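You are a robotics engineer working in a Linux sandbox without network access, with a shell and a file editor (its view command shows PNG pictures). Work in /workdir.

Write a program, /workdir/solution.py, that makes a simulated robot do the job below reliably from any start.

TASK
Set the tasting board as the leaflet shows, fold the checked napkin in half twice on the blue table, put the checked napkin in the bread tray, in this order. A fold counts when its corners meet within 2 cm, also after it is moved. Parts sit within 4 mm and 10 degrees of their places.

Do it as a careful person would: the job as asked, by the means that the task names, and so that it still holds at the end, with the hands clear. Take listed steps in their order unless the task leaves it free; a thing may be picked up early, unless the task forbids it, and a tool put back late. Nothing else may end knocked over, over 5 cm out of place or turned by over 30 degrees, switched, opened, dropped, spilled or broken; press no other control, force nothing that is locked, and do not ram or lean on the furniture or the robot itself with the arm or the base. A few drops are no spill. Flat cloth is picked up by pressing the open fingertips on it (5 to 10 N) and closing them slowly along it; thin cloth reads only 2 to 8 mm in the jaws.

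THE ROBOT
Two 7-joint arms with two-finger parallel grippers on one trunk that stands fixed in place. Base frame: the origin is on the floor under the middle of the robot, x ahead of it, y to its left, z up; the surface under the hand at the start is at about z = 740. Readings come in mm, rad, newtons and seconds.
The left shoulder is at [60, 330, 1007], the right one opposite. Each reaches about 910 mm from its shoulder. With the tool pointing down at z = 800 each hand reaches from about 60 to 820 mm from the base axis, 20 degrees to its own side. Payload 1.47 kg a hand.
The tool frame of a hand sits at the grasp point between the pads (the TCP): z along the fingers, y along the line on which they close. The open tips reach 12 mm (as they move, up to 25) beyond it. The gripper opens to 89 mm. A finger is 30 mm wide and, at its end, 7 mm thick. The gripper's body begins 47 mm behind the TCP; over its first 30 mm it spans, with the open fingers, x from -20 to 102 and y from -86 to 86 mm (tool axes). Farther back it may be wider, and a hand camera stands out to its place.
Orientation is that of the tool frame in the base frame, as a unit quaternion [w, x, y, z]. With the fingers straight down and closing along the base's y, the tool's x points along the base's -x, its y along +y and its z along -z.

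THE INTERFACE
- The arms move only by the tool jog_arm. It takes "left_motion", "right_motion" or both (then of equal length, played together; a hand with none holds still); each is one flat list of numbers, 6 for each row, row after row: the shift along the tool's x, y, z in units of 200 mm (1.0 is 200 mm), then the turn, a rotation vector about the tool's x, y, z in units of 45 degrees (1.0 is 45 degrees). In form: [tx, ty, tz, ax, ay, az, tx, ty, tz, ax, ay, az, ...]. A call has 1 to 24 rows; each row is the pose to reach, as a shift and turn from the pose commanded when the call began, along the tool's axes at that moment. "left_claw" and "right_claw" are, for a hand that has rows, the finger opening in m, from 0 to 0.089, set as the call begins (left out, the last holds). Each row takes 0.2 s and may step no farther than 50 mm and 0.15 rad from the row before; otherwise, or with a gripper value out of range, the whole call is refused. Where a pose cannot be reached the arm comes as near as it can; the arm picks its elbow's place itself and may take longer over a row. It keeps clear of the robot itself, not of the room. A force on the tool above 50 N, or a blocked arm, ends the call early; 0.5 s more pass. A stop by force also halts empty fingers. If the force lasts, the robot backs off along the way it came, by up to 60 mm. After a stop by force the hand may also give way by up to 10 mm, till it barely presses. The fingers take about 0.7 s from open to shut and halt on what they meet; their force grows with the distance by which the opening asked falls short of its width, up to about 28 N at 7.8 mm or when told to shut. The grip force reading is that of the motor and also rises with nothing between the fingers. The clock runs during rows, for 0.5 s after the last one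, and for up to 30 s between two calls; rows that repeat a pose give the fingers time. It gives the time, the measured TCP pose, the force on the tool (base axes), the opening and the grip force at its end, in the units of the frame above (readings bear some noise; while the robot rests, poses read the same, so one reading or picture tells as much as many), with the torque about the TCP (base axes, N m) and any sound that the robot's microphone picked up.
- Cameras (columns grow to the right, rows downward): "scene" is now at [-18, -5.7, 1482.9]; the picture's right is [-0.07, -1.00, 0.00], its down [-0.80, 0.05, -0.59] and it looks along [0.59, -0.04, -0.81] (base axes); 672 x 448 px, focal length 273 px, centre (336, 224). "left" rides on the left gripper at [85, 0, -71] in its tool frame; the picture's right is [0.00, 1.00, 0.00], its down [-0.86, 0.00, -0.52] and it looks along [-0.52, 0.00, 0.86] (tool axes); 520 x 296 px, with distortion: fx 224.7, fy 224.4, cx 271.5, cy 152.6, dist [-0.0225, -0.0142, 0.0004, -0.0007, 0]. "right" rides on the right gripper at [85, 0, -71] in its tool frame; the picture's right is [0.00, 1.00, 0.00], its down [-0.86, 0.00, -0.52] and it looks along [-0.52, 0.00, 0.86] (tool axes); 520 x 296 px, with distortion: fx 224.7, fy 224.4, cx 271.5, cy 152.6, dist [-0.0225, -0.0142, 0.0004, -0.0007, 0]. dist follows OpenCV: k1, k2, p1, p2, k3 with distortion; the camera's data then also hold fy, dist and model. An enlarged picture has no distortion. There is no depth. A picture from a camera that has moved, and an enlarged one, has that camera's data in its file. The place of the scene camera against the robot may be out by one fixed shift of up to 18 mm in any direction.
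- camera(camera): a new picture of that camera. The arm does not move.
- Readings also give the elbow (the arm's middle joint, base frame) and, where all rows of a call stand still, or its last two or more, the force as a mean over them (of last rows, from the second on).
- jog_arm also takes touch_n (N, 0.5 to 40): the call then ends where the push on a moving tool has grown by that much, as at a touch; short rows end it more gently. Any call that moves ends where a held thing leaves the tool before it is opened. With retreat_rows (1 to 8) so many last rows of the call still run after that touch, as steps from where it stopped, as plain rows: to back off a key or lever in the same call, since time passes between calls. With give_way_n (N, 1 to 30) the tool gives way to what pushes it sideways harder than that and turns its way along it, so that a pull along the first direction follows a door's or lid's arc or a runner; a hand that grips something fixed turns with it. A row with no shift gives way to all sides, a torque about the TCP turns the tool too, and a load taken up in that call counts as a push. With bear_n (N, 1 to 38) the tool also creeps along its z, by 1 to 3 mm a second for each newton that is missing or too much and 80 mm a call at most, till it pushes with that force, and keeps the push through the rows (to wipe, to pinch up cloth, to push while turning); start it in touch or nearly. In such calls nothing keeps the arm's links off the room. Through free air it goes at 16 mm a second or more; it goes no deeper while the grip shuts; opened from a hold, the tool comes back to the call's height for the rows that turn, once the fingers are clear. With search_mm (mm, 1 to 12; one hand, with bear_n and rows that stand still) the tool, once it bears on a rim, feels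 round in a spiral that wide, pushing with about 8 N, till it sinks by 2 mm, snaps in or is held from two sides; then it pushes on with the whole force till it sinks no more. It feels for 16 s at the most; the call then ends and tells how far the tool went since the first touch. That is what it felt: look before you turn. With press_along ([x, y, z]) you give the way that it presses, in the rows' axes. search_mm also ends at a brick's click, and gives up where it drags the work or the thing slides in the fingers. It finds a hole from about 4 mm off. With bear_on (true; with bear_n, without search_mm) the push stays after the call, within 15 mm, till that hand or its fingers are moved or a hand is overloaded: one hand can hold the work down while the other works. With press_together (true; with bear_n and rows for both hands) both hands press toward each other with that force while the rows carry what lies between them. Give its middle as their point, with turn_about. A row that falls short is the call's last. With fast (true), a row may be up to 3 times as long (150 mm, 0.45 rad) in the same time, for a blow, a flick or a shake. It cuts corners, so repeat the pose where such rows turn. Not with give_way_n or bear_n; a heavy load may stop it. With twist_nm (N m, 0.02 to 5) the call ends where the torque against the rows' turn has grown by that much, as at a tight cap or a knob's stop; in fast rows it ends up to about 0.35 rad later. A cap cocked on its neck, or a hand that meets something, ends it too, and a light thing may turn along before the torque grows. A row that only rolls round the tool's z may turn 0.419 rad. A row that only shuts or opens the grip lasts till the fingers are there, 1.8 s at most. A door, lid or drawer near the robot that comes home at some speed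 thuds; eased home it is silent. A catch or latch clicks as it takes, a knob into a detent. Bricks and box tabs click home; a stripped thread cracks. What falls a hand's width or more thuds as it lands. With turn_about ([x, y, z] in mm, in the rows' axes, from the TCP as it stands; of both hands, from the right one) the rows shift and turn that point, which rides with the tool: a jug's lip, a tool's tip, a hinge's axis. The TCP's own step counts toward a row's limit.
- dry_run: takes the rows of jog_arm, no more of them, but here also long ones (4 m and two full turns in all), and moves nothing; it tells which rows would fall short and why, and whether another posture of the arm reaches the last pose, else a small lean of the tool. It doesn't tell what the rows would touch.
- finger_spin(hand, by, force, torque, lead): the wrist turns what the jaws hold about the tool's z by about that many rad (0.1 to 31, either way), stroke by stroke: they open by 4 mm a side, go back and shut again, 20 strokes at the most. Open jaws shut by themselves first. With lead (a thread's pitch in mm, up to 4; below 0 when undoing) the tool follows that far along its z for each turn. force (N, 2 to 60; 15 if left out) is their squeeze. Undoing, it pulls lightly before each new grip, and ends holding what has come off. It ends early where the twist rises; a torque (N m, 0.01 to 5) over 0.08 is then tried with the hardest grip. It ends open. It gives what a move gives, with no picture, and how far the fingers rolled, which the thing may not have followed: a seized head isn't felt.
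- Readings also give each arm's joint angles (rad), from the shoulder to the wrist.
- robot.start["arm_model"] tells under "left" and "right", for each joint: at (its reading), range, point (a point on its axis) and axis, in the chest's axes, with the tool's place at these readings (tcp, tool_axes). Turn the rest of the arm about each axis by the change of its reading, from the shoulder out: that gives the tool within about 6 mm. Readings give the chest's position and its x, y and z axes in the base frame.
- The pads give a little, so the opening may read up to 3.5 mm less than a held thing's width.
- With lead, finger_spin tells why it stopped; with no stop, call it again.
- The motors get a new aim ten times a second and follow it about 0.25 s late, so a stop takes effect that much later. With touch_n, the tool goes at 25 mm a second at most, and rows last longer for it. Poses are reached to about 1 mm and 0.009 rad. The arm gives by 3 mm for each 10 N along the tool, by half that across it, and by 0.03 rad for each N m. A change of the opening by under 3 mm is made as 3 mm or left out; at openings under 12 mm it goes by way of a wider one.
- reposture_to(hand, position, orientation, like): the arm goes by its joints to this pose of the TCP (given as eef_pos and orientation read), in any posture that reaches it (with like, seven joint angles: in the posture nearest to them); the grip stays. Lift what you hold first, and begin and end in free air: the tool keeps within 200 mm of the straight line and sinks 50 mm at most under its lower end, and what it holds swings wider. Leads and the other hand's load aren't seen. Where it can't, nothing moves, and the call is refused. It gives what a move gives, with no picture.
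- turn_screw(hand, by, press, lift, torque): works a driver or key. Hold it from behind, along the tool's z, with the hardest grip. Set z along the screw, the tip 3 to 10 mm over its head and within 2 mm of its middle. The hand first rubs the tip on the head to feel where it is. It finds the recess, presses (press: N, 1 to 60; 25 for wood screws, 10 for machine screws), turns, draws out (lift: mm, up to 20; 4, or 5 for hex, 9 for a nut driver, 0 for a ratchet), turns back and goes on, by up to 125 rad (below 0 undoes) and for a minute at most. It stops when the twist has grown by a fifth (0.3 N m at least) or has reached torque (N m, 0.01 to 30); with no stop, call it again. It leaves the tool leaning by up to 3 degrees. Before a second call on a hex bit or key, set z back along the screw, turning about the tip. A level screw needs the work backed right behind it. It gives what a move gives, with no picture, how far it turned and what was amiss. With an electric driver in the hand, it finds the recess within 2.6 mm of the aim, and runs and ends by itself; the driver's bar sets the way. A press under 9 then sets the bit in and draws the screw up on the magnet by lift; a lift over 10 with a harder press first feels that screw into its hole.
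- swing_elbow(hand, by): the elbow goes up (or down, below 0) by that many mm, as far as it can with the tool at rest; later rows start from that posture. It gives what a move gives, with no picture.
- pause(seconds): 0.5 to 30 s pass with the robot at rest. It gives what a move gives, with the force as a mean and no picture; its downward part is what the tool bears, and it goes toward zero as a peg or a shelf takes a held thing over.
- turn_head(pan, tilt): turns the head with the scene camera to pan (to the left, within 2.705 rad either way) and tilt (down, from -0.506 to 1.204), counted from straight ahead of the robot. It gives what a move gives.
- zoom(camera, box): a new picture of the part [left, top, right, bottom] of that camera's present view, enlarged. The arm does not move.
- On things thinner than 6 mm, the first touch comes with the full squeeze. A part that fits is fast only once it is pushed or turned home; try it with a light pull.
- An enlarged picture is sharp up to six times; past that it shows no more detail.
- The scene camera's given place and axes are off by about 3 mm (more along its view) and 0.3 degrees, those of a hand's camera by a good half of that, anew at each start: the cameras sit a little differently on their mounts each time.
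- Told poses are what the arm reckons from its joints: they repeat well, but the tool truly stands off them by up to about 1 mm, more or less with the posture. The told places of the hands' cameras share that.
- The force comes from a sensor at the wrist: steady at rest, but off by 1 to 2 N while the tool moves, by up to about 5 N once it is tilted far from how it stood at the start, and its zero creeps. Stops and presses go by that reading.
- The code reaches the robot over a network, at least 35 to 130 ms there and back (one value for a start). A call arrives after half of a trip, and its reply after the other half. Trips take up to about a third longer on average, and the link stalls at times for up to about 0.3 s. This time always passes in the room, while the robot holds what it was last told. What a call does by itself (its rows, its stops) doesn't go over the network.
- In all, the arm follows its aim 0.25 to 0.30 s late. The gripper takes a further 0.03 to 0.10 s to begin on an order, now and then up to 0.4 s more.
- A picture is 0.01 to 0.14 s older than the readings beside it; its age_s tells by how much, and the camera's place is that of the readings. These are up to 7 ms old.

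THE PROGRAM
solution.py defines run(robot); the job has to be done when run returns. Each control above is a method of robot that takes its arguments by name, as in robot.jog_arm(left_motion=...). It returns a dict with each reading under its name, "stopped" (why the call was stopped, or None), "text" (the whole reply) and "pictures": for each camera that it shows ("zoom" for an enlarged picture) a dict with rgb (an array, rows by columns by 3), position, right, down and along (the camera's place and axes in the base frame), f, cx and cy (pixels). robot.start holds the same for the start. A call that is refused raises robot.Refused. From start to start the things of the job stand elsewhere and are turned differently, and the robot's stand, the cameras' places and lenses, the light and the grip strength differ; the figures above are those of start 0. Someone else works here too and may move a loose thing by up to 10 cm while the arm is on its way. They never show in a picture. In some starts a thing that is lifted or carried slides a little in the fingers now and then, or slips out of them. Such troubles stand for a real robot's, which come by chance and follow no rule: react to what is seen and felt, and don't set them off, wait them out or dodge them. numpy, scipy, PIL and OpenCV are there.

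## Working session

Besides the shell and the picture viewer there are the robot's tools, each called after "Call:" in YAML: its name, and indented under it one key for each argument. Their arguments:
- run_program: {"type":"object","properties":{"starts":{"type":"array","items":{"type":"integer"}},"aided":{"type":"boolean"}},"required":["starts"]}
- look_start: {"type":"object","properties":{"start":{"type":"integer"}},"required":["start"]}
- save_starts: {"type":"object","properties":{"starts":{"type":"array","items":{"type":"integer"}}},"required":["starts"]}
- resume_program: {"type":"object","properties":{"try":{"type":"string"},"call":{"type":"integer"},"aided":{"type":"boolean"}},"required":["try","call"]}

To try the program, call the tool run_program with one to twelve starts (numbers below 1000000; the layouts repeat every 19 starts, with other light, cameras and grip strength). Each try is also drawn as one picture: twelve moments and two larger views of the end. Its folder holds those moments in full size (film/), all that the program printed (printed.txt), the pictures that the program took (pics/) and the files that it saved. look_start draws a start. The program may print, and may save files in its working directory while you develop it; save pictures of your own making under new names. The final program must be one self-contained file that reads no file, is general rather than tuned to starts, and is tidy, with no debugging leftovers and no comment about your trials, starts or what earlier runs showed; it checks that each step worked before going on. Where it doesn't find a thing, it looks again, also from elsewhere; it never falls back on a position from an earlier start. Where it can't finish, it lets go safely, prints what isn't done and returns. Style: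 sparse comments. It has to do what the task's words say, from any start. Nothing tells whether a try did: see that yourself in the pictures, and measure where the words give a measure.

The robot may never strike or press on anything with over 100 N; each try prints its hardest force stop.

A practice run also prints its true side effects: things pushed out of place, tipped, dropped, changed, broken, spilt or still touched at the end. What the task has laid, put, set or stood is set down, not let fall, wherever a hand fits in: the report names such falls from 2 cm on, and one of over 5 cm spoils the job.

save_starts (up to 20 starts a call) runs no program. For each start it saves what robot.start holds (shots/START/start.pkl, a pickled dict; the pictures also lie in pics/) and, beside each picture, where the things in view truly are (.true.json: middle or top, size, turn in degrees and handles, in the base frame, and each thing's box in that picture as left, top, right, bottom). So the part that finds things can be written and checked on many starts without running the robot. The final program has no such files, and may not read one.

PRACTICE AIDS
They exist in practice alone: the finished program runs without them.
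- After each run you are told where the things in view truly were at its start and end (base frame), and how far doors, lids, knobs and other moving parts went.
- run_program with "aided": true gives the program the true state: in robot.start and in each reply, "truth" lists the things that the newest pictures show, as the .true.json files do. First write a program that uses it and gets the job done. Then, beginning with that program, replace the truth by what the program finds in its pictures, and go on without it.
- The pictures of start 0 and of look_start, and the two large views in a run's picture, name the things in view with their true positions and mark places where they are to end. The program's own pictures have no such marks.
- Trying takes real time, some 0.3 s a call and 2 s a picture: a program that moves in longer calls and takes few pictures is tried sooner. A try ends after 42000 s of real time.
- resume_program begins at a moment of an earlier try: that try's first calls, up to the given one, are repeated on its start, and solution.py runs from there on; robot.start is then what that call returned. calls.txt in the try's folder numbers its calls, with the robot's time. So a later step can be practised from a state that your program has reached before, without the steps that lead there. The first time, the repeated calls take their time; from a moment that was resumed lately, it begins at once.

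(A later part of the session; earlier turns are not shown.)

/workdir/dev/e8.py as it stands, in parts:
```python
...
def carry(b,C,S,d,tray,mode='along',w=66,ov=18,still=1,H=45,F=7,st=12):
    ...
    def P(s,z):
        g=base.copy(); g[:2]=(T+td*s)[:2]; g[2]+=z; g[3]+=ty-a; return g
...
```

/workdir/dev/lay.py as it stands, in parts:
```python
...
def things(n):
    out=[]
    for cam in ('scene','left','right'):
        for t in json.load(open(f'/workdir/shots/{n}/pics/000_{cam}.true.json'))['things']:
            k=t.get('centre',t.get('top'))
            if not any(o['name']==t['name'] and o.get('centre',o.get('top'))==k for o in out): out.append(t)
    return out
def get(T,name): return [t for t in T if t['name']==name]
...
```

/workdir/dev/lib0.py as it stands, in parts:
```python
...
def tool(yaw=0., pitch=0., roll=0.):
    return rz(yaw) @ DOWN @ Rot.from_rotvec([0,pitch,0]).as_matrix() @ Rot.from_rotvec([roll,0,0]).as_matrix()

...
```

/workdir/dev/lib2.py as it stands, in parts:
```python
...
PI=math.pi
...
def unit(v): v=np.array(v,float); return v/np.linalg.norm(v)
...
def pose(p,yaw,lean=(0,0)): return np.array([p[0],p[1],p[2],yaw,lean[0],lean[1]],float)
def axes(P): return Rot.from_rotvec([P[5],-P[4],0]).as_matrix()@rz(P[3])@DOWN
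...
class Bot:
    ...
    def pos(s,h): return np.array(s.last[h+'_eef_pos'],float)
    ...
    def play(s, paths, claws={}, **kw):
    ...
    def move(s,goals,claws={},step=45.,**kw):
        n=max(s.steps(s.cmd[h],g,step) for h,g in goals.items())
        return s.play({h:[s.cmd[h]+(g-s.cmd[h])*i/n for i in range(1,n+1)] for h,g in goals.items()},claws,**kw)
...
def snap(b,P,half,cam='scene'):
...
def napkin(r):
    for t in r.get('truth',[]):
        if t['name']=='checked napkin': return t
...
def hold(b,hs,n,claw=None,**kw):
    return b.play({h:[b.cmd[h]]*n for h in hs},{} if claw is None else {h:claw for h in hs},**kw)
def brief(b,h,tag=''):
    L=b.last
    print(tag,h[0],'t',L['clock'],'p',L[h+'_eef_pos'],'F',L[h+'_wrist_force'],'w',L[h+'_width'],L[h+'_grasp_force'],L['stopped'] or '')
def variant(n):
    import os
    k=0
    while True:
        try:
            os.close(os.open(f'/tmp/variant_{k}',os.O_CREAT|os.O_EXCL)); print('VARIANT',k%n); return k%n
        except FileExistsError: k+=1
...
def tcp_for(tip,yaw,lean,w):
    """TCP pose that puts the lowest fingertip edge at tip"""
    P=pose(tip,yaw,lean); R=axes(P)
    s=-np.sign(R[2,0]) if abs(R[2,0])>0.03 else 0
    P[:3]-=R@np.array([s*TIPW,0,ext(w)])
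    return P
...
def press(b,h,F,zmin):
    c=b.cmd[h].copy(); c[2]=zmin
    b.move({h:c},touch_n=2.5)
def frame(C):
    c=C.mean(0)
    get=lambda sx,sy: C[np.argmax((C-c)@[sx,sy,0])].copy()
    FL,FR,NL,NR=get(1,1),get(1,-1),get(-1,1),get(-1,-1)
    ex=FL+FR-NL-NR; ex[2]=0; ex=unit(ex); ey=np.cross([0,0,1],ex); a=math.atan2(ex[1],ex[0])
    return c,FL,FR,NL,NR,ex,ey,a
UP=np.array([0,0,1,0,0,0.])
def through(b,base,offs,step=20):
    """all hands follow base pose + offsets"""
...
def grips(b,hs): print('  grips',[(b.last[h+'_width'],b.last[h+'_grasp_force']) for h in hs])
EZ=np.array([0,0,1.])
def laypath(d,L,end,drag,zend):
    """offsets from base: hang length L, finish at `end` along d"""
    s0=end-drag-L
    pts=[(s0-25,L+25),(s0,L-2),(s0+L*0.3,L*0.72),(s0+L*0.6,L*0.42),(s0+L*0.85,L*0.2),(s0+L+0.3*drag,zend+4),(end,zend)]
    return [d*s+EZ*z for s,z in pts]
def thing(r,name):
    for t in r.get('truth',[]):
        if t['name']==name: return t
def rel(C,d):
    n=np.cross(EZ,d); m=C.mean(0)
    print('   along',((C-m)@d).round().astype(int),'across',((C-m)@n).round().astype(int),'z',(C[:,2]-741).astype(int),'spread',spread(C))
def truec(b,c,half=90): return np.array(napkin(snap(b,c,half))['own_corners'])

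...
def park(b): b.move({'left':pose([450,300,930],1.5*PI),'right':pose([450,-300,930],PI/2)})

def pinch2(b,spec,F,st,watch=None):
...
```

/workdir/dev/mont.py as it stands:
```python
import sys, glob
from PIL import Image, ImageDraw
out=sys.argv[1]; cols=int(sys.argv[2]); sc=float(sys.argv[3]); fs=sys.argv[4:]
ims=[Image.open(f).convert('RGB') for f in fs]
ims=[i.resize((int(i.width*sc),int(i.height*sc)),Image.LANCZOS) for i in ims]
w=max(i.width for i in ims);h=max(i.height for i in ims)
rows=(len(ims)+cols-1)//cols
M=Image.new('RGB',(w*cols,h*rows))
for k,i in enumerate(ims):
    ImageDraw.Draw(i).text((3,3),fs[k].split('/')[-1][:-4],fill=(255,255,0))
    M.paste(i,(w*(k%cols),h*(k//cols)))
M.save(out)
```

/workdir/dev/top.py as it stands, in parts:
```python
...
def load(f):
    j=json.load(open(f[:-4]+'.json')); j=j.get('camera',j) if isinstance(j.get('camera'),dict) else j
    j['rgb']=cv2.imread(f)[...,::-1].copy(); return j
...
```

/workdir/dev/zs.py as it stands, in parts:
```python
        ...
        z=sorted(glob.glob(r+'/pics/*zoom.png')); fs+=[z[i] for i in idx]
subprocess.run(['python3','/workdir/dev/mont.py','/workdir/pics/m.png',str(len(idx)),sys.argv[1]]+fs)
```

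Call:
resume_program:
  try: "047_start19"
  call: 51
  aided: true

```text
start 19: the program ran to its end; ended at 100 s after 19 calls; force stops 0; side effects: none; picture: runs/049_start19/film.png
truly, at the start (base frame, mm): beer tasting board middle [652.0, -414.0, 751.0], turned -76.0 degrees; tasting glass middle [509.0, -237.0, 784.0], turned 14.0 degrees; wheat beer card middle [370.0, -408.0, 770.0], turned -90.0 degrees; tasting glass middle [485.0, -345.0, 784.0], turned -122.0 degrees; pale beer card middle [370.0, -275.0, 770.0], turned -90.0 degrees; tasting glass middle [328.0, -417.0, 784.0], turned -3.0 degrees; amber beer card middle [370.0, -474.0, 770.0], turned -90.0 degrees; tasting glass middle [508.0, -478.0, 784.0], turned 24.0 degrees; hoppy beer card middle [370.0, -342.0, 770.0], turned -90.0 degrees; checked napkin middle [516.0, 5.0, 740.0], its own corners [[325.0, 186.0, 741.0], [338.0, -176.0, 741.0], [698.0, -170.0, 741.0], [685.0, 193.0, 741.0]], 100% lying open; blue table top [645.0, -30.0, 740.0], turned -90.0 degrees; bread tray top [602.0, 366.0, 745.0], turned -98.0 degrees; leaflet middle [867.0, -378.0, 873.0], turned -86.0 degrees
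truly, at the end (base frame, mm): beer tasting board middle [652.0, -414.0, 751.0], turned -76.0 degrees; tasting glass middle [509.0, -237.0, 784.0], turned 14.0 degrees; wheat beer card middle [370.0, -408.0, 770.0], turned -90.0 degrees; tasting glass middle [485.0, -345.0, 784.0], turned -122.0 degrees; pale beer card middle [370.0, -275.0, 770.0], turned -90.0 degrees; tasting glass middle [328.0, -417.0, 784.0], turned -3.0 degrees; amber beer card middle [370.0, -474.0, 770.0], turned -90.0 degrees; tasting glass middle [508.0, -478.0, 784.0], turned 24.0 degrees; hoppy beer card middle [370.0, -342.0, 770.0], turned -90.0 degrees; checked napkin middle [588.0, 377.0, 748.0], its own corners [[475.0, 314.0, 746.0], [489.0, 309.0, 749.0], [490.0, 310.0, 748.0], [489.0, 311.0, 747.0]], 27% lying open; blue table top [645.0, -30.0, 740.0], turned -90.0 degrees; bread tray top [602.0, 366.0, 745.0], turned -98.0 degrees; bread tray middle [602.0, 366.0, 755.0], turned -98.0 degrees
VARIANT 0
 dz [-0.4] tq [[-0.13, 0.03, -0.01]]
pinch [(1.9, 26.9)] [[7, 2, 1]]
   along [ 7 -5 -2  1] across [12 -3 -6 -3] z [0 2 1 1] spread 21
  grips [(1.9, 26.8)]
   along [ 1 -2  0  0] across [11 -3 -4 -3] z [5 8 7 6] spread 16
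in tray -71.0 -107.0
```

Call:
resume_program:
  try: "047_start19"
  call: 51
  aided: true

```text
start 19: the program ran to its end; ended at 101 s after 20 calls; force stops 0; side effects: none; picture: runs/050_start19/film.png
truly, at the start (base frame, mm): beer tasting board middle [652.0, -414.0, 751.0], turned -76.0 degrees; tasting glass middle [509.0, -237.0, 784.0], turned 14.0 degrees; wheat beer card middle [370.0, -408.0, 770.0], turned -90.0 degrees; tasting glass middle [485.0, -345.0, 784.0], turned -122.0 degrees; pale beer card middle [370.0, -275.0, 770.0], turned -90.0 degrees; tasting glass middle [328.0, -417.0, 784.0], turned -3.0 degrees; amber beer card middle [370.0, -474.0, 770.0], turned -90.0 degrees; tasting glass middle [508.0, -478.0, 784.0], turned 24.0 degrees; hoppy beer card middle [370.0, -342.0, 770.0], turned -90.0 degrees; checked napkin middle [516.0, 5.0, 740.0], its own corners [[325.0, 186.0, 741.0], [338.0, -176.0, 741.0], [698.0, -170.0, 741.0], [685.0, 193.0, 741.0]], 100% lying open; blue table top [645.0, -30.0, 740.0], turned -90.0 degrees; bread tray top [602.0, 366.0, 745.0], turned -98.0 degrees; leaflet middle [867.0, -378.0, 873.0], turned -86.0 degrees
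truly, at the end (base frame, mm): beer tasting board middle [652.0, -414.0, 751.0], turned -76.0 degrees; tasting glass middle [509.0, -237.0, 784.0], turned 14.0 degrees; wheat beer card middle [370.0, -408.0, 770.0], turned -90.0 degrees; tasting glass middle [485.0, -345.0, 784.0], turned -122.0 degrees; pale beer card middle [370.0, -275.0, 770.0], turned -90.0 degrees; tasting glass middle [328.0, -417.0, 784.0], turned -3.0 degrees; amber beer card middle [370.0, -474.0, 770.0], turned -90.0 degrees; tasting glass middle [508.0, -478.0, 784.0], turned 24.0 degrees; hoppy beer card middle [370.0, -342.0, 770.0], turned -90.0 degrees; checked napkin middle [600.0, 384.0, 749.0], its own corners [[497.0, 305.0, 746.0], [508.0, 311.0, 749.0], [515.0, 299.0, 747.0], [512.0, 302.0, 747.0]], 26% lying open; blue table top [645.0, -30.0, 740.0], turned -90.0 degrees; bread tray top [602.0, 366.0, 745.0], turned -98.0 degrees; bread tray middle [602.0, 366.0, 755.0], turned -98.0 degrees
VARIANT 1
 dz [-1.2] tq [[-0.2, 0.03, -0.03]]
pinch [(2.7, 27.3)] [[6, 9, 9, 9]]
   along [ 6 -4 -2  0] across [13 -3 -7 -3] z [0 2 1 1] spread 21
  grips [(2.7, 26.5)]
   along [-1  7 -4 -2] across [11  1 -8 -4] z [5 8 6 6] spread 19
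in tray -74.0 -84.0
```

```bash
cd /workdir && python3 dev/mont.py pics/m.png 3 0.75 $(for r in 049 050; do ls runs/${r}_start19/pics/*zoom.png | sed -n 2p; ls runs/${r}_start19/pics/*left.png | tail -1;  ls runs/${r}_start19/pics/*zoom.png | tail -1; done)
```

```text
(no output)
```

View /workdir/pics/m.png

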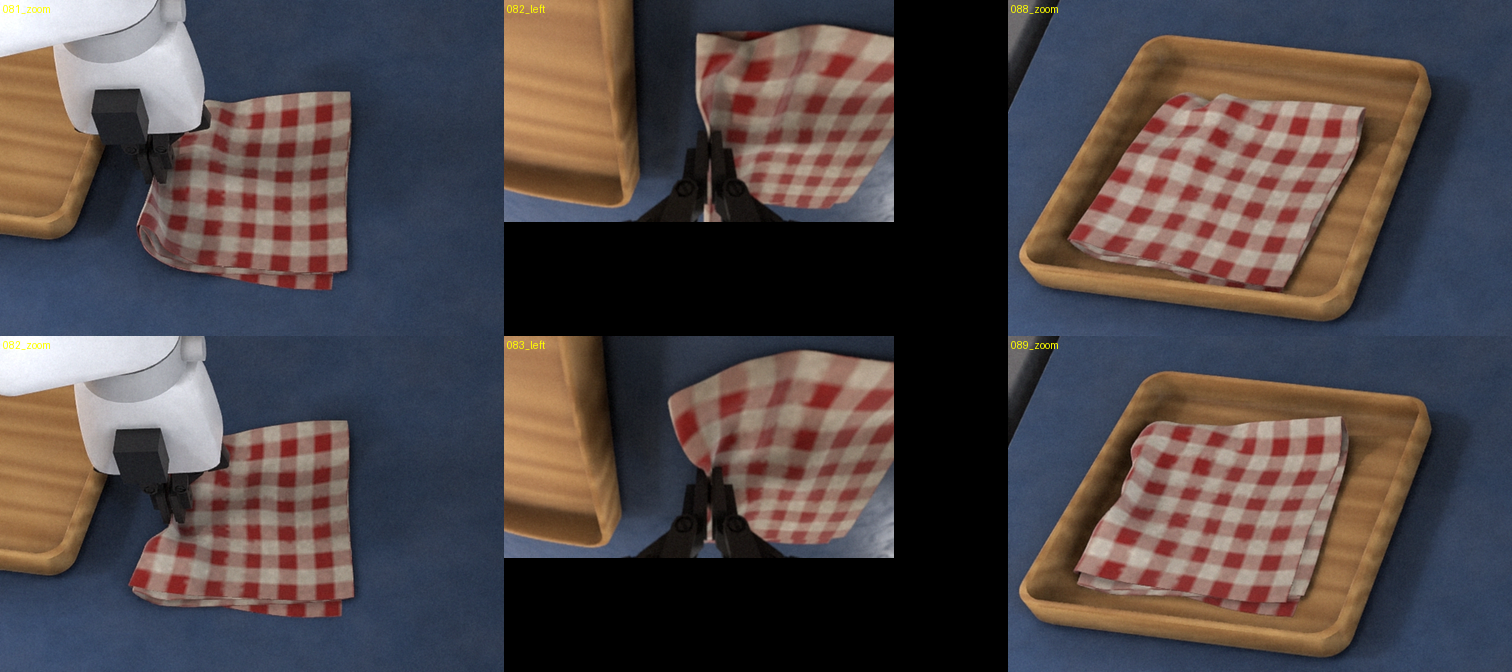

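```bash
cd /workdir
cat > dev/e9.py <<'E'
def run(robot):
    try: main(robot)
    except robot.Refused as e: print('REFUSED',e)
def fold2(b,C,w=66,d=5,lam=-0.1,ry=-4,rx=160,wr=66,sep=0,ty=0,F=8,st=12,drag=40,dirn=-1):
    ez=EZ; ex=unit((C[3]+C[2]-C[1]-C[0])*[1,1,0]); ey=np.cross(ez,ex); a=math.atan2(ex[1],ex[0])
    m=C.mean(0); E=(C[1]+C[2])/2+ey*8.6; print('E',E.round(1),a,'top-lower',C[0]-C[1],C[3]-C[2])
    T=dict(p=E-ey*d+ex*ty,yaw=1.5*PI+a,lean=-ey[:2]*lam,w=w)
    K=dict(p=m+ey*((E-m)@ey-rx)+ex*ry,yaw=PI/2+a,lean=(0,0),w=wr)
    def watch(k):
        if k in (0,3): snap(b,E-ey*8+ez*6,110,'left')
    b.move({'left':tcp_for(T['p'],T['yaw'],(0,0),w)+UP*60},{'left':89}); snap(b,E,130,'left')
    base=pinch2(b,{'left':T,'right':K},F,st,watch); hs=list(base)
    C1=truec(b,m,90); print('   gather',((C1-C)@ex).round(),((C1-C)@ey).round())
    through(b,base,[ez*180]); dd=ex*dirn; rel(truec(b,m+ez*120,60),dd); grips(b,base)
    through(b,base,laypath(dd,152,70,drag,10))
    hold(b,hs,3,claw=24)
    b.move({h:b.cmd[h]+UP*100 for h in hs}); park(b)
    C3=truec(b,m-ey*90,55); rel(C3,dd); return C3
def main(robot):
    b=Bot(robot); v=variant(4)
    C=truec(b,[520,0,741])
    fold2(b,C,**[dict(),dict(dirn=1),dict(lam=0.5,d=5),dict(d=12)][v])
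E
cat dev/lib2.py dev/e9.py > solution.py; rm -f /tmp/variant_*
```

```text
(no output)
```

Call:
resume_program:
  try: "022_start0"
  call: 17
  aided: true

```text
start 0: the program ran to its end; ended at 67 s after 31 calls; force stops 0; side effects: none; picture: runs/051_start0/film.png
truly, at the start (base frame, mm): beer tasting board middle [652.0, -414.0, 751.0], turned -76.0 degrees; tasting glass middle [509.0, -237.0, 784.0], turned 14.0 degrees; wheat beer card middle [370.0, -408.0, 770.0], turned -90.0 degrees; tasting glass middle [485.0, -345.0, 784.0], turned -122.0 degrees; pale beer card middle [370.0, -275.0, 770.0], turned -90.0 degrees; tasting glass middle [328.0, -417.0, 784.0], turned -3.0 degrees; amber beer card middle [370.0, -474.0, 770.0], turned -90.0 degrees; tasting glass middle [508.0, -478.0, 784.0], turned 24.0 degrees; hoppy beer card middle [370.0, -342.0, 770.0], turned -90.0 degrees; checked napkin middle [516.0, 5.0, 740.0], its own corners [[325.0, 186.0, 741.0], [338.0, -176.0, 741.0], [698.0, -170.0, 741.0], [685.0, 193.0, 741.0]], 100% lying open; blue table top [645.0, -30.0, 740.0], turned -90.0 degrees; bread tray top [602.0, 366.0, 745.0], turned -98.0 degrees; leaflet middle [867.0, -378.0, 873.0], turned -86.0 degrees
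truly, at the end (base frame, mm): beer tasting board middle [652.0, -414.0, 751.0], turned -76.0 degrees; tasting glass middle [509.0, -237.0, 784.0], turned 14.0 degrees; wheat beer card middle [370.0, -408.0, 770.0], turned -90.0 degrees; tasting glass middle [485.0, -345.0, 784.0], turned -122.0 degrees; pale beer card middle [370.0, -275.0, 770.0], turned -90.0 degrees; tasting glass middle [328.0, -417.0, 784.0], turned -3.0 degrees; amber beer card middle [370.0, -474.0, 770.0], turned -90.0 degrees; tasting glass middle [508.0, -478.0, 784.0], turned 24.0 degrees; hoppy beer card middle [370.0, -342.0, 770.0], turned -90.0 degrees; checked napkin middle [505.0, -7.0, 743.0], its own corners [[599.0, 64.0, 741.0], [592.0, 65.0, 742.0], [591.0, 88.0, 741.0], [588.0, 90.0, 742.0]], 28% lying open; blue table top [645.0, -30.0, 740.0], turned -90.0 degrees; bread tray top [602.0, 366.0, 745.0], turned -98.0 degrees; bread tray middle [602.0, 366.0, 755.0], turned -98.0 degrees; leaflet middle [867.0, -378.0, 873.0], turned -86.0 degrees
VARIANT 0
E [514.3  90.1 741. ] 0.023573995462093676 top-lower [-7.  7.  1.] [-8.  6.  1.]
 dz [-0.2, -0.1] tq [[-0.08, 0.14, -0.01], [-0.08, 0.08, 0.02]]
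pinch [(3.5, 4.0), (4.5, 6.0)] [[12, 12, 11, 12, 10, 8], [10, 12, 12, 10, 8, 8]]
   gather [ 31.  32. -36. -35.] [-6. -3.  5.  4.]
   along [ 11   7  -7 -11] across [ 13  11 -10 -14] z [18 28 33 43] spread 43
  grips [(2.0, 28.1), (3.5, 4.0)]
   along [-6  1  1  4] across [ 13  12 -11 -13] z [0 1 0 1] spread 28
```

```bash
cd /workdir && python3 dev/mont.py pics/m.png 4 0.8 $(ls runs/051_start0/pics/*zoom.png | sed -n '2,4p;$p')
```

```text
(no output)
```

View /workdir/pics/m.png

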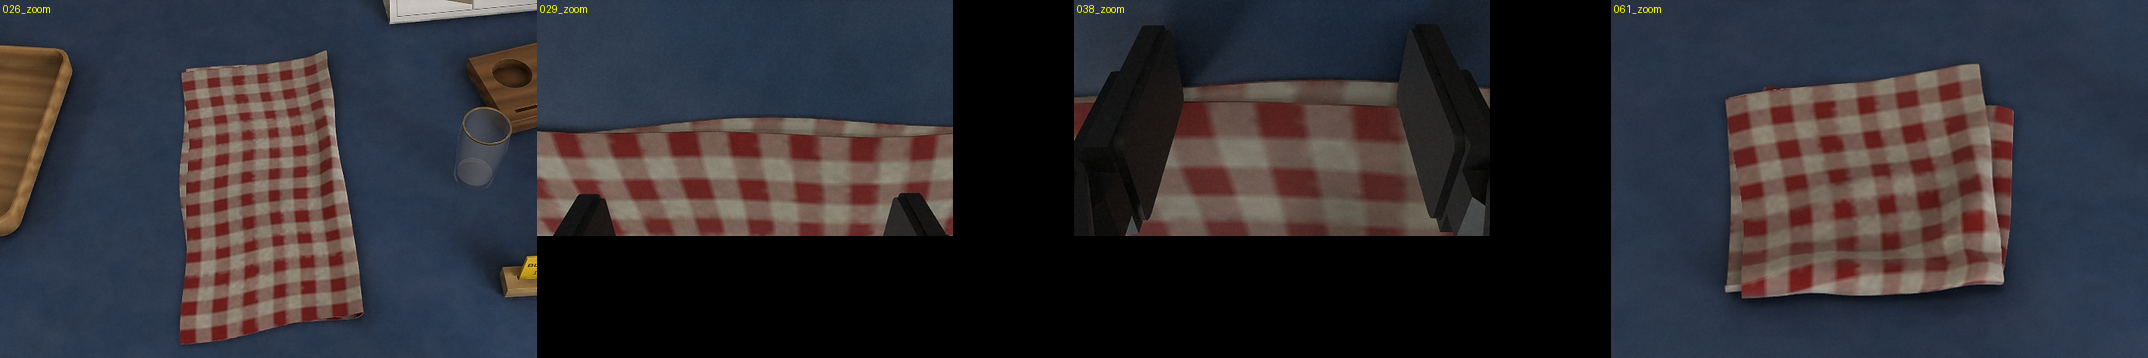

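```bash
cd /workdir
sed -n '1,/^def main/p' dev/e8.py | head -n -1 > dev/e10.py; cat >> dev/e10.py <<'E'
def nudge(b,h,p,d,dist,F=4,yaw=None):
    """front bottom edge of the shut fingers goes from p by dist along d"""
    lean=-d[:2]*0.12
    g=pose([0,0,0],yaw,lean); R=axes(g); s=np.sign(R[:,1]@d)
    g[:3]=np.array([p[0],p[1],741])-R@np.array([0,s*6.5,24.6])
    b.move({h:g+UP*70},{h:0}); b.move({h:g+UP*12}); press(b,h,F,g[2]-8)
    g[2]=b.pos(h)[2]; n=int(dist/3)+1
    b.play({h:[g]*2+[g+np.r_[d*dist*i/n,0,0,0] for i in range(1,n+1)]},bear_n=F); brief(b,h)
    snap(b,np.array([p[0],p[1],741])+d*15,130,h)
    b.move({h:b.cmd[h]+UP*70})
def main(robot):
    b=Bot(robot); v=variant(4); b.cmd['right'][3]=2*PI+(b.cmd['right'][3]+PI)%(2*PI)-PI
    r=snap(b,[520,180,741],90); C=np.array(napkin(r)['own_corners']); tray=thing(r,'bread tray')
    a=0.0345; d=np.array([-math.sin(a),math.cos(a),0]); ex=np.cross(d,EZ)
    nudge(b,'right',[421,48],ex,12,yaw=1.5*PI+a)
    b.move({'right':pose([380,-220,950],1.5*PI)})
    C=truec(b,[480,80,741],45); rel(C,d); print(C)
    b.move({'left':pose([500,250,880],PI)})
    carry(b,C,np.array([522,211.,741]),d,tray,mode='x',w=30,ov=22)
E
cat dev/lib2.py dev/e10.py > solution.py; rm -f /tmp/variant_*
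```

```text
(no output)
```

Call:
resume_program:
  try: "047_start19"
  call: 51
  aided: true

```text
start 19: the program ran to its end; ended at 112 s after 28 calls; force stops 0; side effects: none; picture: runs/052_start19/film.png
truly, at the start (base frame, mm): beer tasting board middle [652.0, -414.0, 751.0], turned -76.0 degrees; tasting glass middle [509.0, -237.0, 784.0], turned 14.0 degrees; wheat beer card middle [370.0, -408.0, 770.0], turned -90.0 degrees; tasting glass middle [485.0, -345.0, 784.0], turned -122.0 degrees; pale beer card middle [370.0, -275.0, 770.0], turned -90.0 degrees; tasting glass middle [328.0, -417.0, 784.0], turned -3.0 degrees; amber beer card middle [370.0, -474.0, 770.0], turned -90.0 degrees; tasting glass middle [508.0, -478.0, 784.0], turned 24.0 degrees; hoppy beer card middle [370.0, -342.0, 770.0], turned -90.0 degrees; checked napkin middle [516.0, 5.0, 740.0], its own corners [[325.0, 186.0, 741.0], [338.0, -176.0, 741.0], [698.0, -170.0, 741.0], [685.0, 193.0, 741.0]], 100% lying open; blue table top [645.0, -30.0, 740.0], turned -90.0 degrees; bread tray top [602.0, 366.0, 745.0], turned -98.0 degrees; leaflet middle [867.0, -378.0, 873.0], turned -86.0 degrees
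truly, at the end (base frame, mm): beer tasting board middle [652.0, -414.0, 751.0], turned -76.0 degrees; tasting glass middle [509.0, -237.0, 784.0], turned 14.0 degrees; wheat beer card middle [370.0, -408.0, 770.0], turned -90.0 degrees; tasting glass middle [485.0, -345.0, 784.0], turned -122.0 degrees; pale beer card middle [370.0, -275.0, 770.0], turned -90.0 degrees; tasting glass middle [328.0, -417.0, 784.0], turned -3.0 degrees; amber beer card middle [370.0, -474.0, 770.0], turned -90.0 degrees; tasting glass middle [508.0, -478.0, 784.0], turned 24.0 degrees; hoppy beer card middle [370.0, -342.0, 770.0], turned -90.0 degrees; checked napkin middle [589.0, 377.0, 748.0], its own corners [[477.0, 319.0, 746.0], [487.0, 313.0, 749.0], [488.0, 314.0, 748.0], [488.0, 314.0, 747.0]], 27% lying open; blue table top [645.0, -30.0, 740.0], turned -90.0 degrees; bread tray top [602.0, 366.0, 745.0], turned -98.0 degrees; bread tray middle [602.0, 366.0, 755.0], turned -98.0 degrees
VARIANT 0
 r t 85.8 p [428.7, 49.2, 765.9] F [-0.9, -0.5, 5.1] w 0.0 21.6 
   along [ 9 -7 -3  0] across [ 9 -3 -5 -2] z [0 2 1 1] spread 19
[[422.  43. 741.]
 [434.  28. 743.]
 [436.  32. 742.]
 [433.  35. 742.]]
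 dz [-0.3] tq [[-0.21, 0.04, -0.02]]
pinch [(5.1, 5.7)] [[7, 8, 8]]
   along [ 9 -6 -3  0] across [10 -3 -5 -2] z [0 2 1 1] spread 19
  grips [(1.9, 27.3)]
   along [ 3 -2 -1 -1] across [ 8 -2 -3 -3] z [5 8 7 6] spread 12
in tray -67.0 -109.0
```

```bash
cd /workdir && python3 dev/mont.py pics/m.png 3 0.8 $(ls runs/052_start19/pics/*zoom.png | sed -n '2,3p;$p')
```

```text
(no output)
```

View /workdir/pics/m.png

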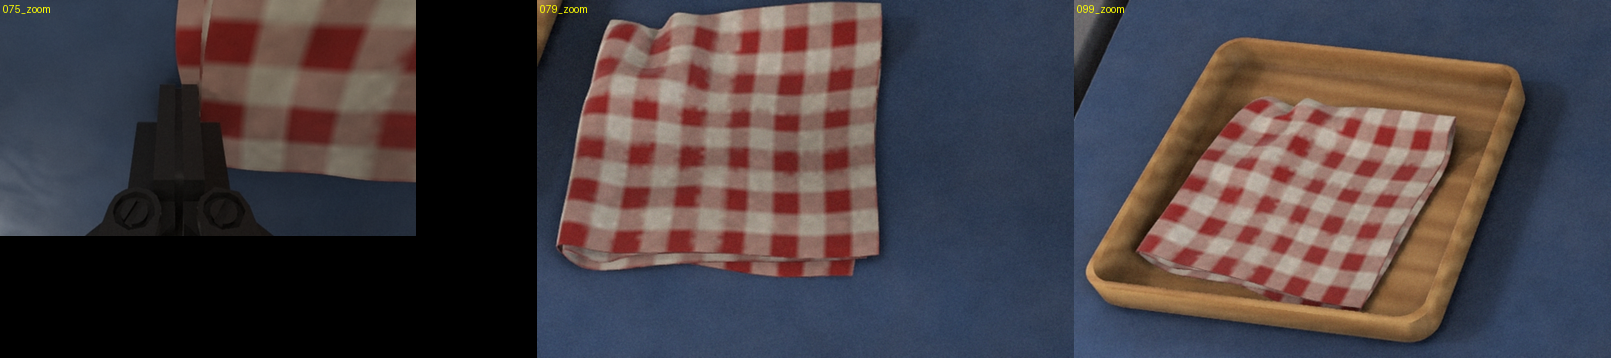

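```bash
cd /workdir
python3 - <<'E'
import pickle,numpy as np,cv2
ims=[]
for n in (0,3,7,11):
    s=pickle.load(open(f'shots/{n}/start.pkl','rb'))
    row=[]
    for h in ('left','right'):
        p=s['pictures'][h]; im=p['rgb'][170:296,130:410]
        row.append(cv2.resize(im,None,fx=2,fy=2,interpolation=cv2.INTER_NEAREST))
        if n==0: print({k:v for k,v in p.items() if k!='rgb'})
    ims.append(np.vstack(row))
    print(n,s['left_width'],s['right_width'],s['left_eef_pos'],s['right_eef_pos'],s['head pan, tilt'])
cv2.imwrite('pics/m.png',np.clip(np.hstack(ims)[...,::-1]*1.5,0,255).astype(np.uint8))
print(s.keys())
E
cat runs/047_start19/pics/030_zoom.json | tr -d '\n ' | cut -c1-600
```

```text
{'position': array([ 376.6,   13.4, 1066.4]), 'right': array([-5.e-04,  1.e+00,  2.e-04]), 'down': array([8.556e-01, 3.000e-04, 5.176e-01]), 'along': array([ 5.176e-01,  4.000e-04, -8.556e-01]), 'f': 224.7, 'cx': 271.5, 'cy': 152.6, 'fy': 224.4, 'dist': array([-0.0225, -0.0142,  0.0004, -0.0007,  0.    ]), 'model': 'radial', 'age_s': 0.03}
{'position': array([ 389.3, -421.6, 1101.8]), 'right': array([-1.4e-03,  1.0e+00,  4.0e-04]), 'down': array([0.8562, 0.001 , 0.5166]), 'along': array([ 0.5166,  0.0012, -0.8562]), 'f': 224.7, 'cx': 271.5, 'cy': 152.6, 'fy': 224.4, 'dist': array([-0.0225, -0.0142,  0.0004, -0.0007,  0.    ]), 'model': 'radial', 'age_s': 0.024}
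0 88.8 88.8 [463.0, 13.2, 996.3] [473.2, -421.1, 1032.0] [-0.066, 0.935]
3 88.9 88.9 [462.4, 28.5, 998.3] [438.5, -466.7, 986.2] [-0.038, 1.018]
7 88.7 88.7 [371.5, 123.1, 1071.2] [398.1, -286.9, 1076.1] [0.113, 0.984]
11 88.9 88.9 [462.7, -0.1, 1045.8] [430.9, -474.3, 1041.0] [-0.101, 0.988]
dict_keys(['stopped', 'text', 'clock', 'left_eef_pos', 'left_orientation', 'left_wrist_force', 'left_ft_torque', 'left_width', 'left_grasp_force', 'left_joint angles', 'left_elbow', 'right_eef_pos', 'right_orientation', 'right_wrist_force', 'right_ft_torque', 'right_width', 'right_grasp_force', 'right_joint angles', 'right_elbow', 'chest position', 'chest axes', 'head pan, tilt', 'pictures', 'arm_model'])
{"position":[352.4,-2.8,890.9],"right":[-0.0321,0.9995,0.0006],"down":[0.8569,0.0271,0.5148],"along":[0.5145,0.017,-0.8573],"f":441.2,"cx":260.5,"cy":173.0,"age_s":0.035}
```

View /workdir/pics/m.png

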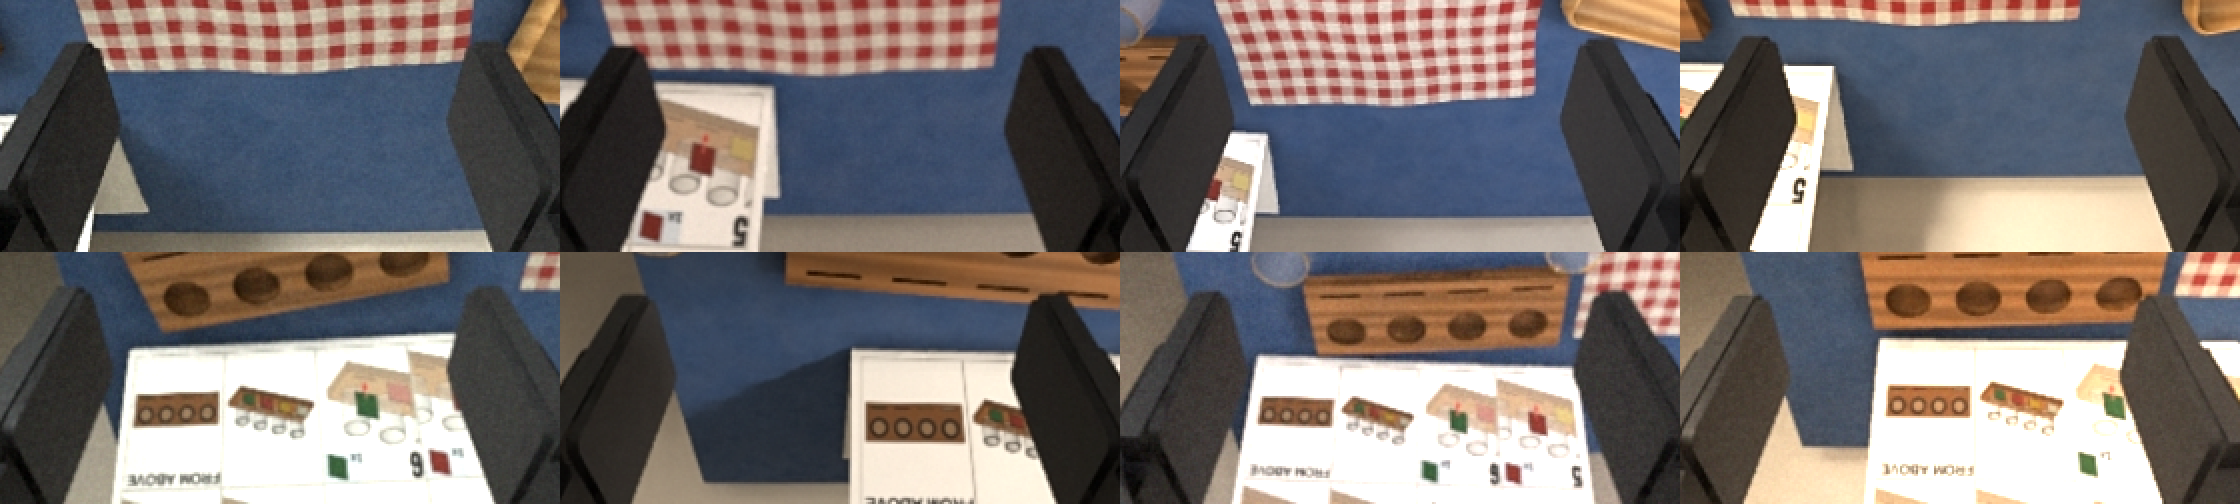

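```bash
mkdir -p /workdir/src && cd /workdir && cat > src/core.py <<'E'
"""Set the tasting board, fold the napkin in half twice and put it in the bread tray.

Lengths are in mm and angles in rad, in the base frame.
"""
import math

import cv2
import numpy as np
from scipy import ndimage
from scipy.spatial.transform import Rotation

PI = math.pi
UP = np.array([0.0, 0.0, 1.0])
HANDS = ("left", "right")
TABLE = 740.0


class Failed(Exception):
    """A step that could not be done."""


# ---------------------------------------------------------------- geometry

def unit(v):
    v = np.array(v, float)
    return v / np.linalg.norm(v)


def heading(angle):
    return np.array([math.cos(angle), math.sin(angle), 0.0])


def bearing(v):
    return math.atan2(v[1], v[0])


def at_height(p, z):
    return np.array([p[0], p[1], z], float)


def apart(p, q):
    return math.hypot(p[0] - q[0], p[1] - q[1])


def wrap(angle, near=0.0, period=2 * PI):
    return near + (angle - near + period / 2) % period - period / 2


def pose(p, yaw, lean=(0.0, 0.0)):
    """Tool pose: place, turn about the vertical and the way in which the fingertips swing.

    At yaw 0 the jaws close along y and the hand's camera is on the robot's side.
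    """
    return np.array([p[0], p[1], p[2], yaw, lean[0], lean[1]], float)


def shifted(P, offset):
    return P + np.r_[offset, np.zeros(6 - len(offset))]


def axes(P):
    tilt = Rotation.from_rotvec([P[5], -P[4], 0.0])
    return (tilt * Rotation.from_rotvec([0.0, 0.0, P[3]])).as_matrix() @ np.diag([-1.0, 1.0, -1.0])


def tip_reach(opening):
    """How far the fingertips stand beyond the TCP."""
    return float(np.interp(opening, [0, 10, 20, 30, 40, 50, 60, 70, 89],
                           [24.6, 25.2, 25.3, 25.0, 24.3, 23.2, 21.4, 19.0, 12.5]))


# ---------------------------------------------------------------- pictures

class View:
    """A picture with its camera's place, corrected by `shift`."""

    def __init__(self, picture, shift=0.0):
        self.rgb = np.asarray(picture["rgb"], np.float32)
        self.eye = np.array(picture["position"], float) + shift
        self.axes = np.array([picture[k] for k in ("right", "down", "along")], float)
        self.focus = np.array([picture["f"], picture.get("fy") or picture["f"]], float)
        self.centre = np.array([picture["cx"], picture["cy"]], float)
        self.dist = picture.get("dist")

    def project(self, points):
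        d = (np.asarray(points, float) - self.eye) @ self.axes.T
        x, y = np.moveaxis(d[..., :2] / np.maximum(d[..., 2:], 1e-3), -1, 0)
        if self.dist is not None:
            k1, k2, p1, p2, k3 = self.dist
            r2 = np.minimum(x * x + y * y, 2.5)
            k = 1 + r2 * (k1 + r2 * (k2 + r2 * k3))
            x, y = (x * k + 2 * p1 * x * y + p2 * (r2 + 2 * x * x),
                    y * k + p1 * (r2 + 2 * y * y) + 2 * p2 * x * y)
        return np.stack([x, y], -1) * self.focus + self.centre

    def sees(self, points, margin=1.0):
        uv = self.project(points)
        return np.all((uv >= margin) & (uv <= np.array(self.rgb.shape[1::-1]) - margin), -1)

    def sample(self, points, image=None):
        """What the picture shows at a two-dimensional array of points; zero outside it."""
        uv = np.clip(self.project(points) - 0.5, -9, 9999).astype(np.float32)
        return cv2.remap(self.rgb if image is None else image, uv[..., 0], uv[..., 1], cv2.INTER_LINEAR)


def grid(origin, u, us, v, vs):
    """Points origin + u * us[i] + v * vs[j], indexed [i, j]."""
    return origin + np.asarray(us)[:, None, None] * u + np.asarray(vs)[None, :, None] * v


def span(low, high, step=1.0):
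    return np.arange(low, high + step / 2, step)


def peak(values):
    """Fractional index of the largest value."""
    i = int(np.argmax(values))
    if 0 < i < len(values) - 1:
        a, b, c = values[i - 1:i + 2]
        if a - 2 * b + c < 0:
            return i + 0.5 * (a - c) / (a - 2 * b + c)
    return float(i)


def robust_solve(A, b, scale):
    """Least squares that discounts rows which are off by more than `scale`."""
    w = np.ones(len(b))
    for s in scale * np.array([8, 4, 2, 1, 1, 1]):
        x = np.linalg.lstsq(A * w[:, None], b * w, rcond=None)[0]
        w = 1 / (1 + ((A @ x - b) / s) ** 2)
    return x, np.abs(A @ x - b) < scale


def fingertip_shift(view, tcp, tool, opening):
    """Error of a hand camera's told place, in tool axes, from the outline of the open pads."""
    half, tip = opening / 2, tip_reach(opening)
    marks = []
    for s in (-1, 1):
        marks += [([x, s * half, tip], [0, -s, 0]) for x in span(-10, 10, 2)]
        marks += [([-15, s * half, tip - z], [-1, 0, 0]) for z in span(6, 26, 2)]
        marks += [([14.1, s * (half + y), tip - 0.9], [0.7, 0, 0.7]) for y in span(2.5, 5.5, 0.5)]
    points = tcp + np.array([m[0] for m in marks]) @ tool.T
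    outward = np.array([m[1] for m in marks], float)
    light = np.log(view.rgb.max(2) + 8)
    shift = np.zeros(3)
    for reach in (7.0, 2.0):
        steps = span(-reach, reach, 0.1)
        base = points - tool @ shift
        lines = base[:, None] + steps[None, :, None] * (outward @ tool.T)[:, None]
        rise = ndimage.gaussian_filter1d(view.sample(lines, light), 4, axis=1, order=1)
        found = np.array([peak(r) for r in rise]) * 0.1 - reach
        along = np.array([[1, 0, 0] if n[1] else [0, 1, 0] if n[2] else [0, 0, 1] for n in outward])
        normals = np.cross(along, (base - view.eye) @ tool)
        normals /= np.linalg.norm(normals, axis=1, keepdims=True)
        change, good = robust_solve(normals, -found * (normals * outward).sum(1), 0.25)
        shift += change
    return shift, good.mean()
E
cat > dev/t_cal.py <<'E'
import sys,pickle,json; sys.path.insert(0,'/workdir/dev')
exec(open('/workdir/src/core.py').read())
from lay import things,get
S=[]
for n in range(19):
    s=pickle.load(open(f'/workdir/shots/{n}/start.pkl','rb')); row=[]
    for h in HANDS:
        q=s[h+'_orientation']; R=Rotation.from_quat([*q[1:],q[0]]).as_matrix()
        sh,g=fingertip_shift(View(s['pictures'][h]),np.array(s[h+'_eef_pos']),R,s[h+'_width']); S.append(sh); row+=[sh.round(1),round(g,2)]
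    T=things(n); C=np.array(get(T,'checked napkin')[0]['own_corners'],float); out=[]
    for cam in ('scene','left'):
        v=View(s['pictures'][cam]); c=C.mean(0)
        px=v.sample(grid(c,np.array([1.,0,0]),span(-150,150,2),np.array([0,1.,0]),span(-150,150,2))).reshape(-1,3); px=px[px[:,0]>px[:,2]]
        allp=v.rgb.reshape(-1,3); tb=np.median(allp[allp[:,2]>1.5*allp[:,0]+5],0)
        o=np.argsort(px[:,1]); wh=np.median(px[o[-len(o)//8:]],0); rd=np.median(px[o[:len(o)//8]],0)
        out+=[tb.astype(int).tolist(),wh.astype(int).tolist(),rd.astype(int).tolist()]
        if cam=='scene':
            for nm,k in (('bread tray','top'),('beer tasting board','centre')):
                t=get(T,nm)[0]; out.append(np.median(v.sample(grid(np.array(t[k],float),np.array([1.,0,0]),span(-40,40,2),np.array([0,1.,0]),span(-40,40,2))).reshape(-1,3),0).astype(int).tolist())
    print(n,*row,*(out if n%2==0 else []))
print(np.mean(S,0),np.std(S,0))
E
python3 dev/t_cal.py
```

```text
0 [-1.5 -0.4  0.4] 0.71 [-2.3  1.1  1.2] 0.74 [36, 47, 65] [131, 117, 106] [74, 25, 21] [105, 76, 45] [73, 48, 28] [41, 54, 72] [140, 132, 117] [93, 29, 25]
1 [-5.4  0.2  5.5] 0.88 [-2.   0.8 -1.4] 0.78
2 [-2.5  0.7  1.2] 0.79 [ 0.3 -1.1 -1.1] 0.88 [43, 55, 73] [147, 128, 113] [85, 35, 29] [127, 90, 54] [72, 45, 24] [50, 62, 81] [180, 157, 137] [122, 40, 33]
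3 [-3.4  1.8  4.3] 0.88 [-0.9  0.2  2.1] 0.88
4 [-2.   0.3  1.7] 0.84 [-1.7  0.6  3.7] 0.81 [39, 51, 71] [143, 130, 120] [81, 27, 24] [137, 102, 65] [74, 49, 28] [40, 53, 75] [146, 136, 126] [96, 29, 27]
5 [-3.8 -0.4  0.9] 0.79 [-0.4  1.6  2. ] 0.93
6 [-0.9  1.9  1. ] 0.76 [0.1 0.9 0.2] 0.95 [51, 63, 87] [175, 155, 142] [109, 33, 30] [170, 122, 77] [70, 43, 24] [55, 69, 95] [186, 171, 158] [132, 43, 40]
7 [-3.   1.1  0.2] 0.55 [ 0.1 -1.9 -0.6] 0.79
8 [-2.8  1.1  1.4] 0.98 [-0.7 -0.5 -0.3] 0.55 [40, 50, 67] [140, 123, 108] [90, 33, 27] [143, 103, 62] [78, 49, 27] [48, 61, 80] [165, 152, 134] [114, 36, 31]
9 [-4.3  0.   3.5] 0.9 [-0.3 -0.9  1.9] 0.74
10 [-3.9  0.7  1.1] 0.84 [-0.3 -2.4  4.3] 0.48 [26, 38, 53] [103, 99, 90] [57, 25, 21] [114, 92, 59] [50, 35, 19] [35, 46, 60] [126, 112, 96] [84, 33, 27]
11 [-2.8  0.1  0.2] 0.83 [0.5 2.5 0.5] 0.78
12 [-2.4  0.7  4.4] 0.83 [ 1.   1.1 -0.9] 0.62 [36, 45, 61] [142, 124, 110] [84, 30, 25] [140, 100, 61] [62, 39, 20] [38, 50, 71] [151, 138, 129] [95, 32, 30]
13 [-2.5  0.3  3.9] 0.88 [-1.6  1.7  0.2] 0.79
14 [-2.8 -1.1 -0.4] 0.9 [0.4 0.4 1.7] 0.91 [39, 53, 78] [149, 141, 138] [85, 33, 33] [146, 116, 80] [77, 54, 34] [50, 66, 96] [176, 166, 161] [119, 43, 42]
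15 [-2.7 -1.5  1.5] 0.74 [ 1.4 -0.1  0.5] 0.53
16 [-2.7 -0.1  2.7] 0.72 [-1.9  0.5  3.6] 0.72 [38, 49, 65] [136, 121, 105] [81, 32, 25] [129, 94, 55] [69, 44, 23] [33, 44, 55] [151, 129, 104] [103, 29, 22]
17 [-3.3  0.9  2. ] 0.78 [-0.1  0.4 -1.7] 0.74
18 [-2.3 -0.2 -1. ] 0.93 [-1.8  0.4 -0.4] 0.91 [42, 59, 82] [144, 142, 131] [83, 31, 29] [122, 97, 61] [82, 60, 36] [49, 62, 83] [155, 143, 127] [108, 40, 35]
[-1.71919866  0.30258981  1.31396423] [1.55792637 1.02804872 1.80192548]
```

```bash
cd /workdir && python3 - <<'E'
import sys; sys.path.insert(0,'dev')
from lay import *
for n in range(19):
    T=things(n); C=np.array(get(T,'checked napkin')[0]['own_corners']); c=C.mean(0); e=C[3]+C[2]-C[0]-C[1]
    tr=get(T,'bread tray')[0]; tb=get(T,'blue table')[0]; B=get(T,'beer tasting board')[0]; lf=get(T,'leaflet')
    print(n,'nap',c[:2].round().astype(int),round(math.degrees(math.atan2(e[1],e[0]))),'tray',[int(v) for v in tr['top'][:2]],round((tr['yaw']+45)%90-45),'edge',int(tb['top'][0]-350),'ty',int(tb['top'][1]),'board',[int(v) for v in B['centre'][:2]],int(B['yaw']),'leaf',([int(v) for v in lf[0]['centre'][:2]],int(lf[0]['yaw'])) if lf else '','gl',[[int(v) for v in g['centre'][:2]] for g in get(T,'tasting glass')],'rack',[int(v) for v in get(T,'pale beer card')[0]['centre'][:2]])
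E
```

```text
0 nap [512   8] 1 tray [602, 366] -8 edge 295 ty -30 board [652, -414] -76 leaf ([867, -378], -86) gl [[509, -237], [485, -345], [328, -417], [508, -478]] rack [370, -275]
1 nap [392 110] -2 tray [434, 472] -2 edge 195 ty 70 board [581, -243] -89 leaf ([784, -199], -92) gl [[434, -136], [343, -161], [436, -263], [471, -399]] rack [270, -176]
2 nap [552 -41] -2 tray [636, 301] -26 edge 295 ty -80 board [658, -468] -83 leaf  gl [[503, -350], [437, -478], [297, -544], [490, -584]] rack [370, -326]
3 nap [510   0] -1 tray [434, 385] 13 edge 245 ty -30 board [560, -363] 84 leaf ([802, -252], -92) gl [[421, -231], [411, -433], [495, -581], [243, -188]] rack [320, -276]
4 nap [470  48] -1 tray [501, 438] 15 edge 245 ty 20 board [598, -326] -107 leaf ([839, -322], -91) gl [[364, -201], [454, -187], [405, -360], [523, -531]] rack [320, -226]
5 nap [520  -2] -1 tray [602, 342] -12 edge 295 ty -30 board [687, -382] -92 leaf  gl [[538, -322], [393, -593], [430, -224], [450, -400]] rack [370, -276]
6 nap [434 -48] -2 tray [493, 343] 7 edge 245 ty -80 board [534, -564] -7 leaf  gl [[562, -429], [243, -266], [271, -533], [387, -284]] rack [320, -326]
7 nap [550 104] 2 tray [496, 450] -15 edge 295 ty 70 board [686, -250] -87 leaf  gl [[541, -137], [467, -220], [556, -398], [412, -475]] rack [370, -175]
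8 nap [492  43] -3 tray [574, 402] 3 edge 245 ty 20 board [628, -309] -86 leaf ([809, -275], -91) gl [[380, -339], [457, -457], [507, -342], [262, -256]] rack [320, -226]
9 nap [437  85] -9 tray [476, 452] 8 edge 195 ty 70 board [585, -340] 85 leaf ([770, -222], -89) gl [[462, -175], [337, -490], [335, -360], [440, -444]] rack [270, -176]
10 nap [542 105] -2 tray [477, 481] -20 edge 295 ty 70 board [666, -297] -101 leaf  gl [[515, -176], [321, -152], [496, -290], [429, -403]] rack [370, -175]
11 nap [491 -54] -2 tray [525, 330] 12 edge 245 ty -80 board [638, -420] -88 leaf  gl [[423, -342], [270, -293], [250, -419], [407, -505]] rack [320, -326]
12 nap [444  97] -2 tray [488, 428] -2 edge 245 ty 70 board [602, -334] 88 leaf  gl [[427, -155], [471, -327], [422, -235], [437, -491]] rack [320, -176]
13 nap [580  54] -2 tray [612, 435] -13 edge 345 ty 70 board [720, -357] 90 leaf  gl [[601, -241], [556, -419], [369, -139], [541, -335]] rack [420, -175]
14 nap [502 149] 2 tray [541, 522] -7 edge 295 ty 120 board [657, -221] -80 leaf  gl [[494, -111], [312, -174], [333, -453], [489, -415]] rack [370, -125]
15 nap [532  77] -4 tray [574, 426] 6 edge 295 ty 70 board [661, -245] -96 leaf  gl [[476, -230], [460, -464], [503, -381], [366, -462]] rack [370, -175]
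16 nap [512  55] -4 tray [602, 439] -17 edge 295 ty 20 board [588, -335] -88 leaf  gl [[470, -224], [288, -329], [470, -486], [383, -516]] rack [370, -225]
17 nap [558  65] -1 tray [591, 406] 3 edge 345 ty 20 board [696, -337] 71 leaf  gl [[493, -179], [534, -323], [474, -523], [352, -210]] rack [420, -225]
18 nap [556  52] 0 tray [642, 448] -3 edge 295 ty 20 board [626, -311] -85 leaf  gl [[494, -225], [292, -270], [502, -345], [429, -526]] rack [370, -226]
```

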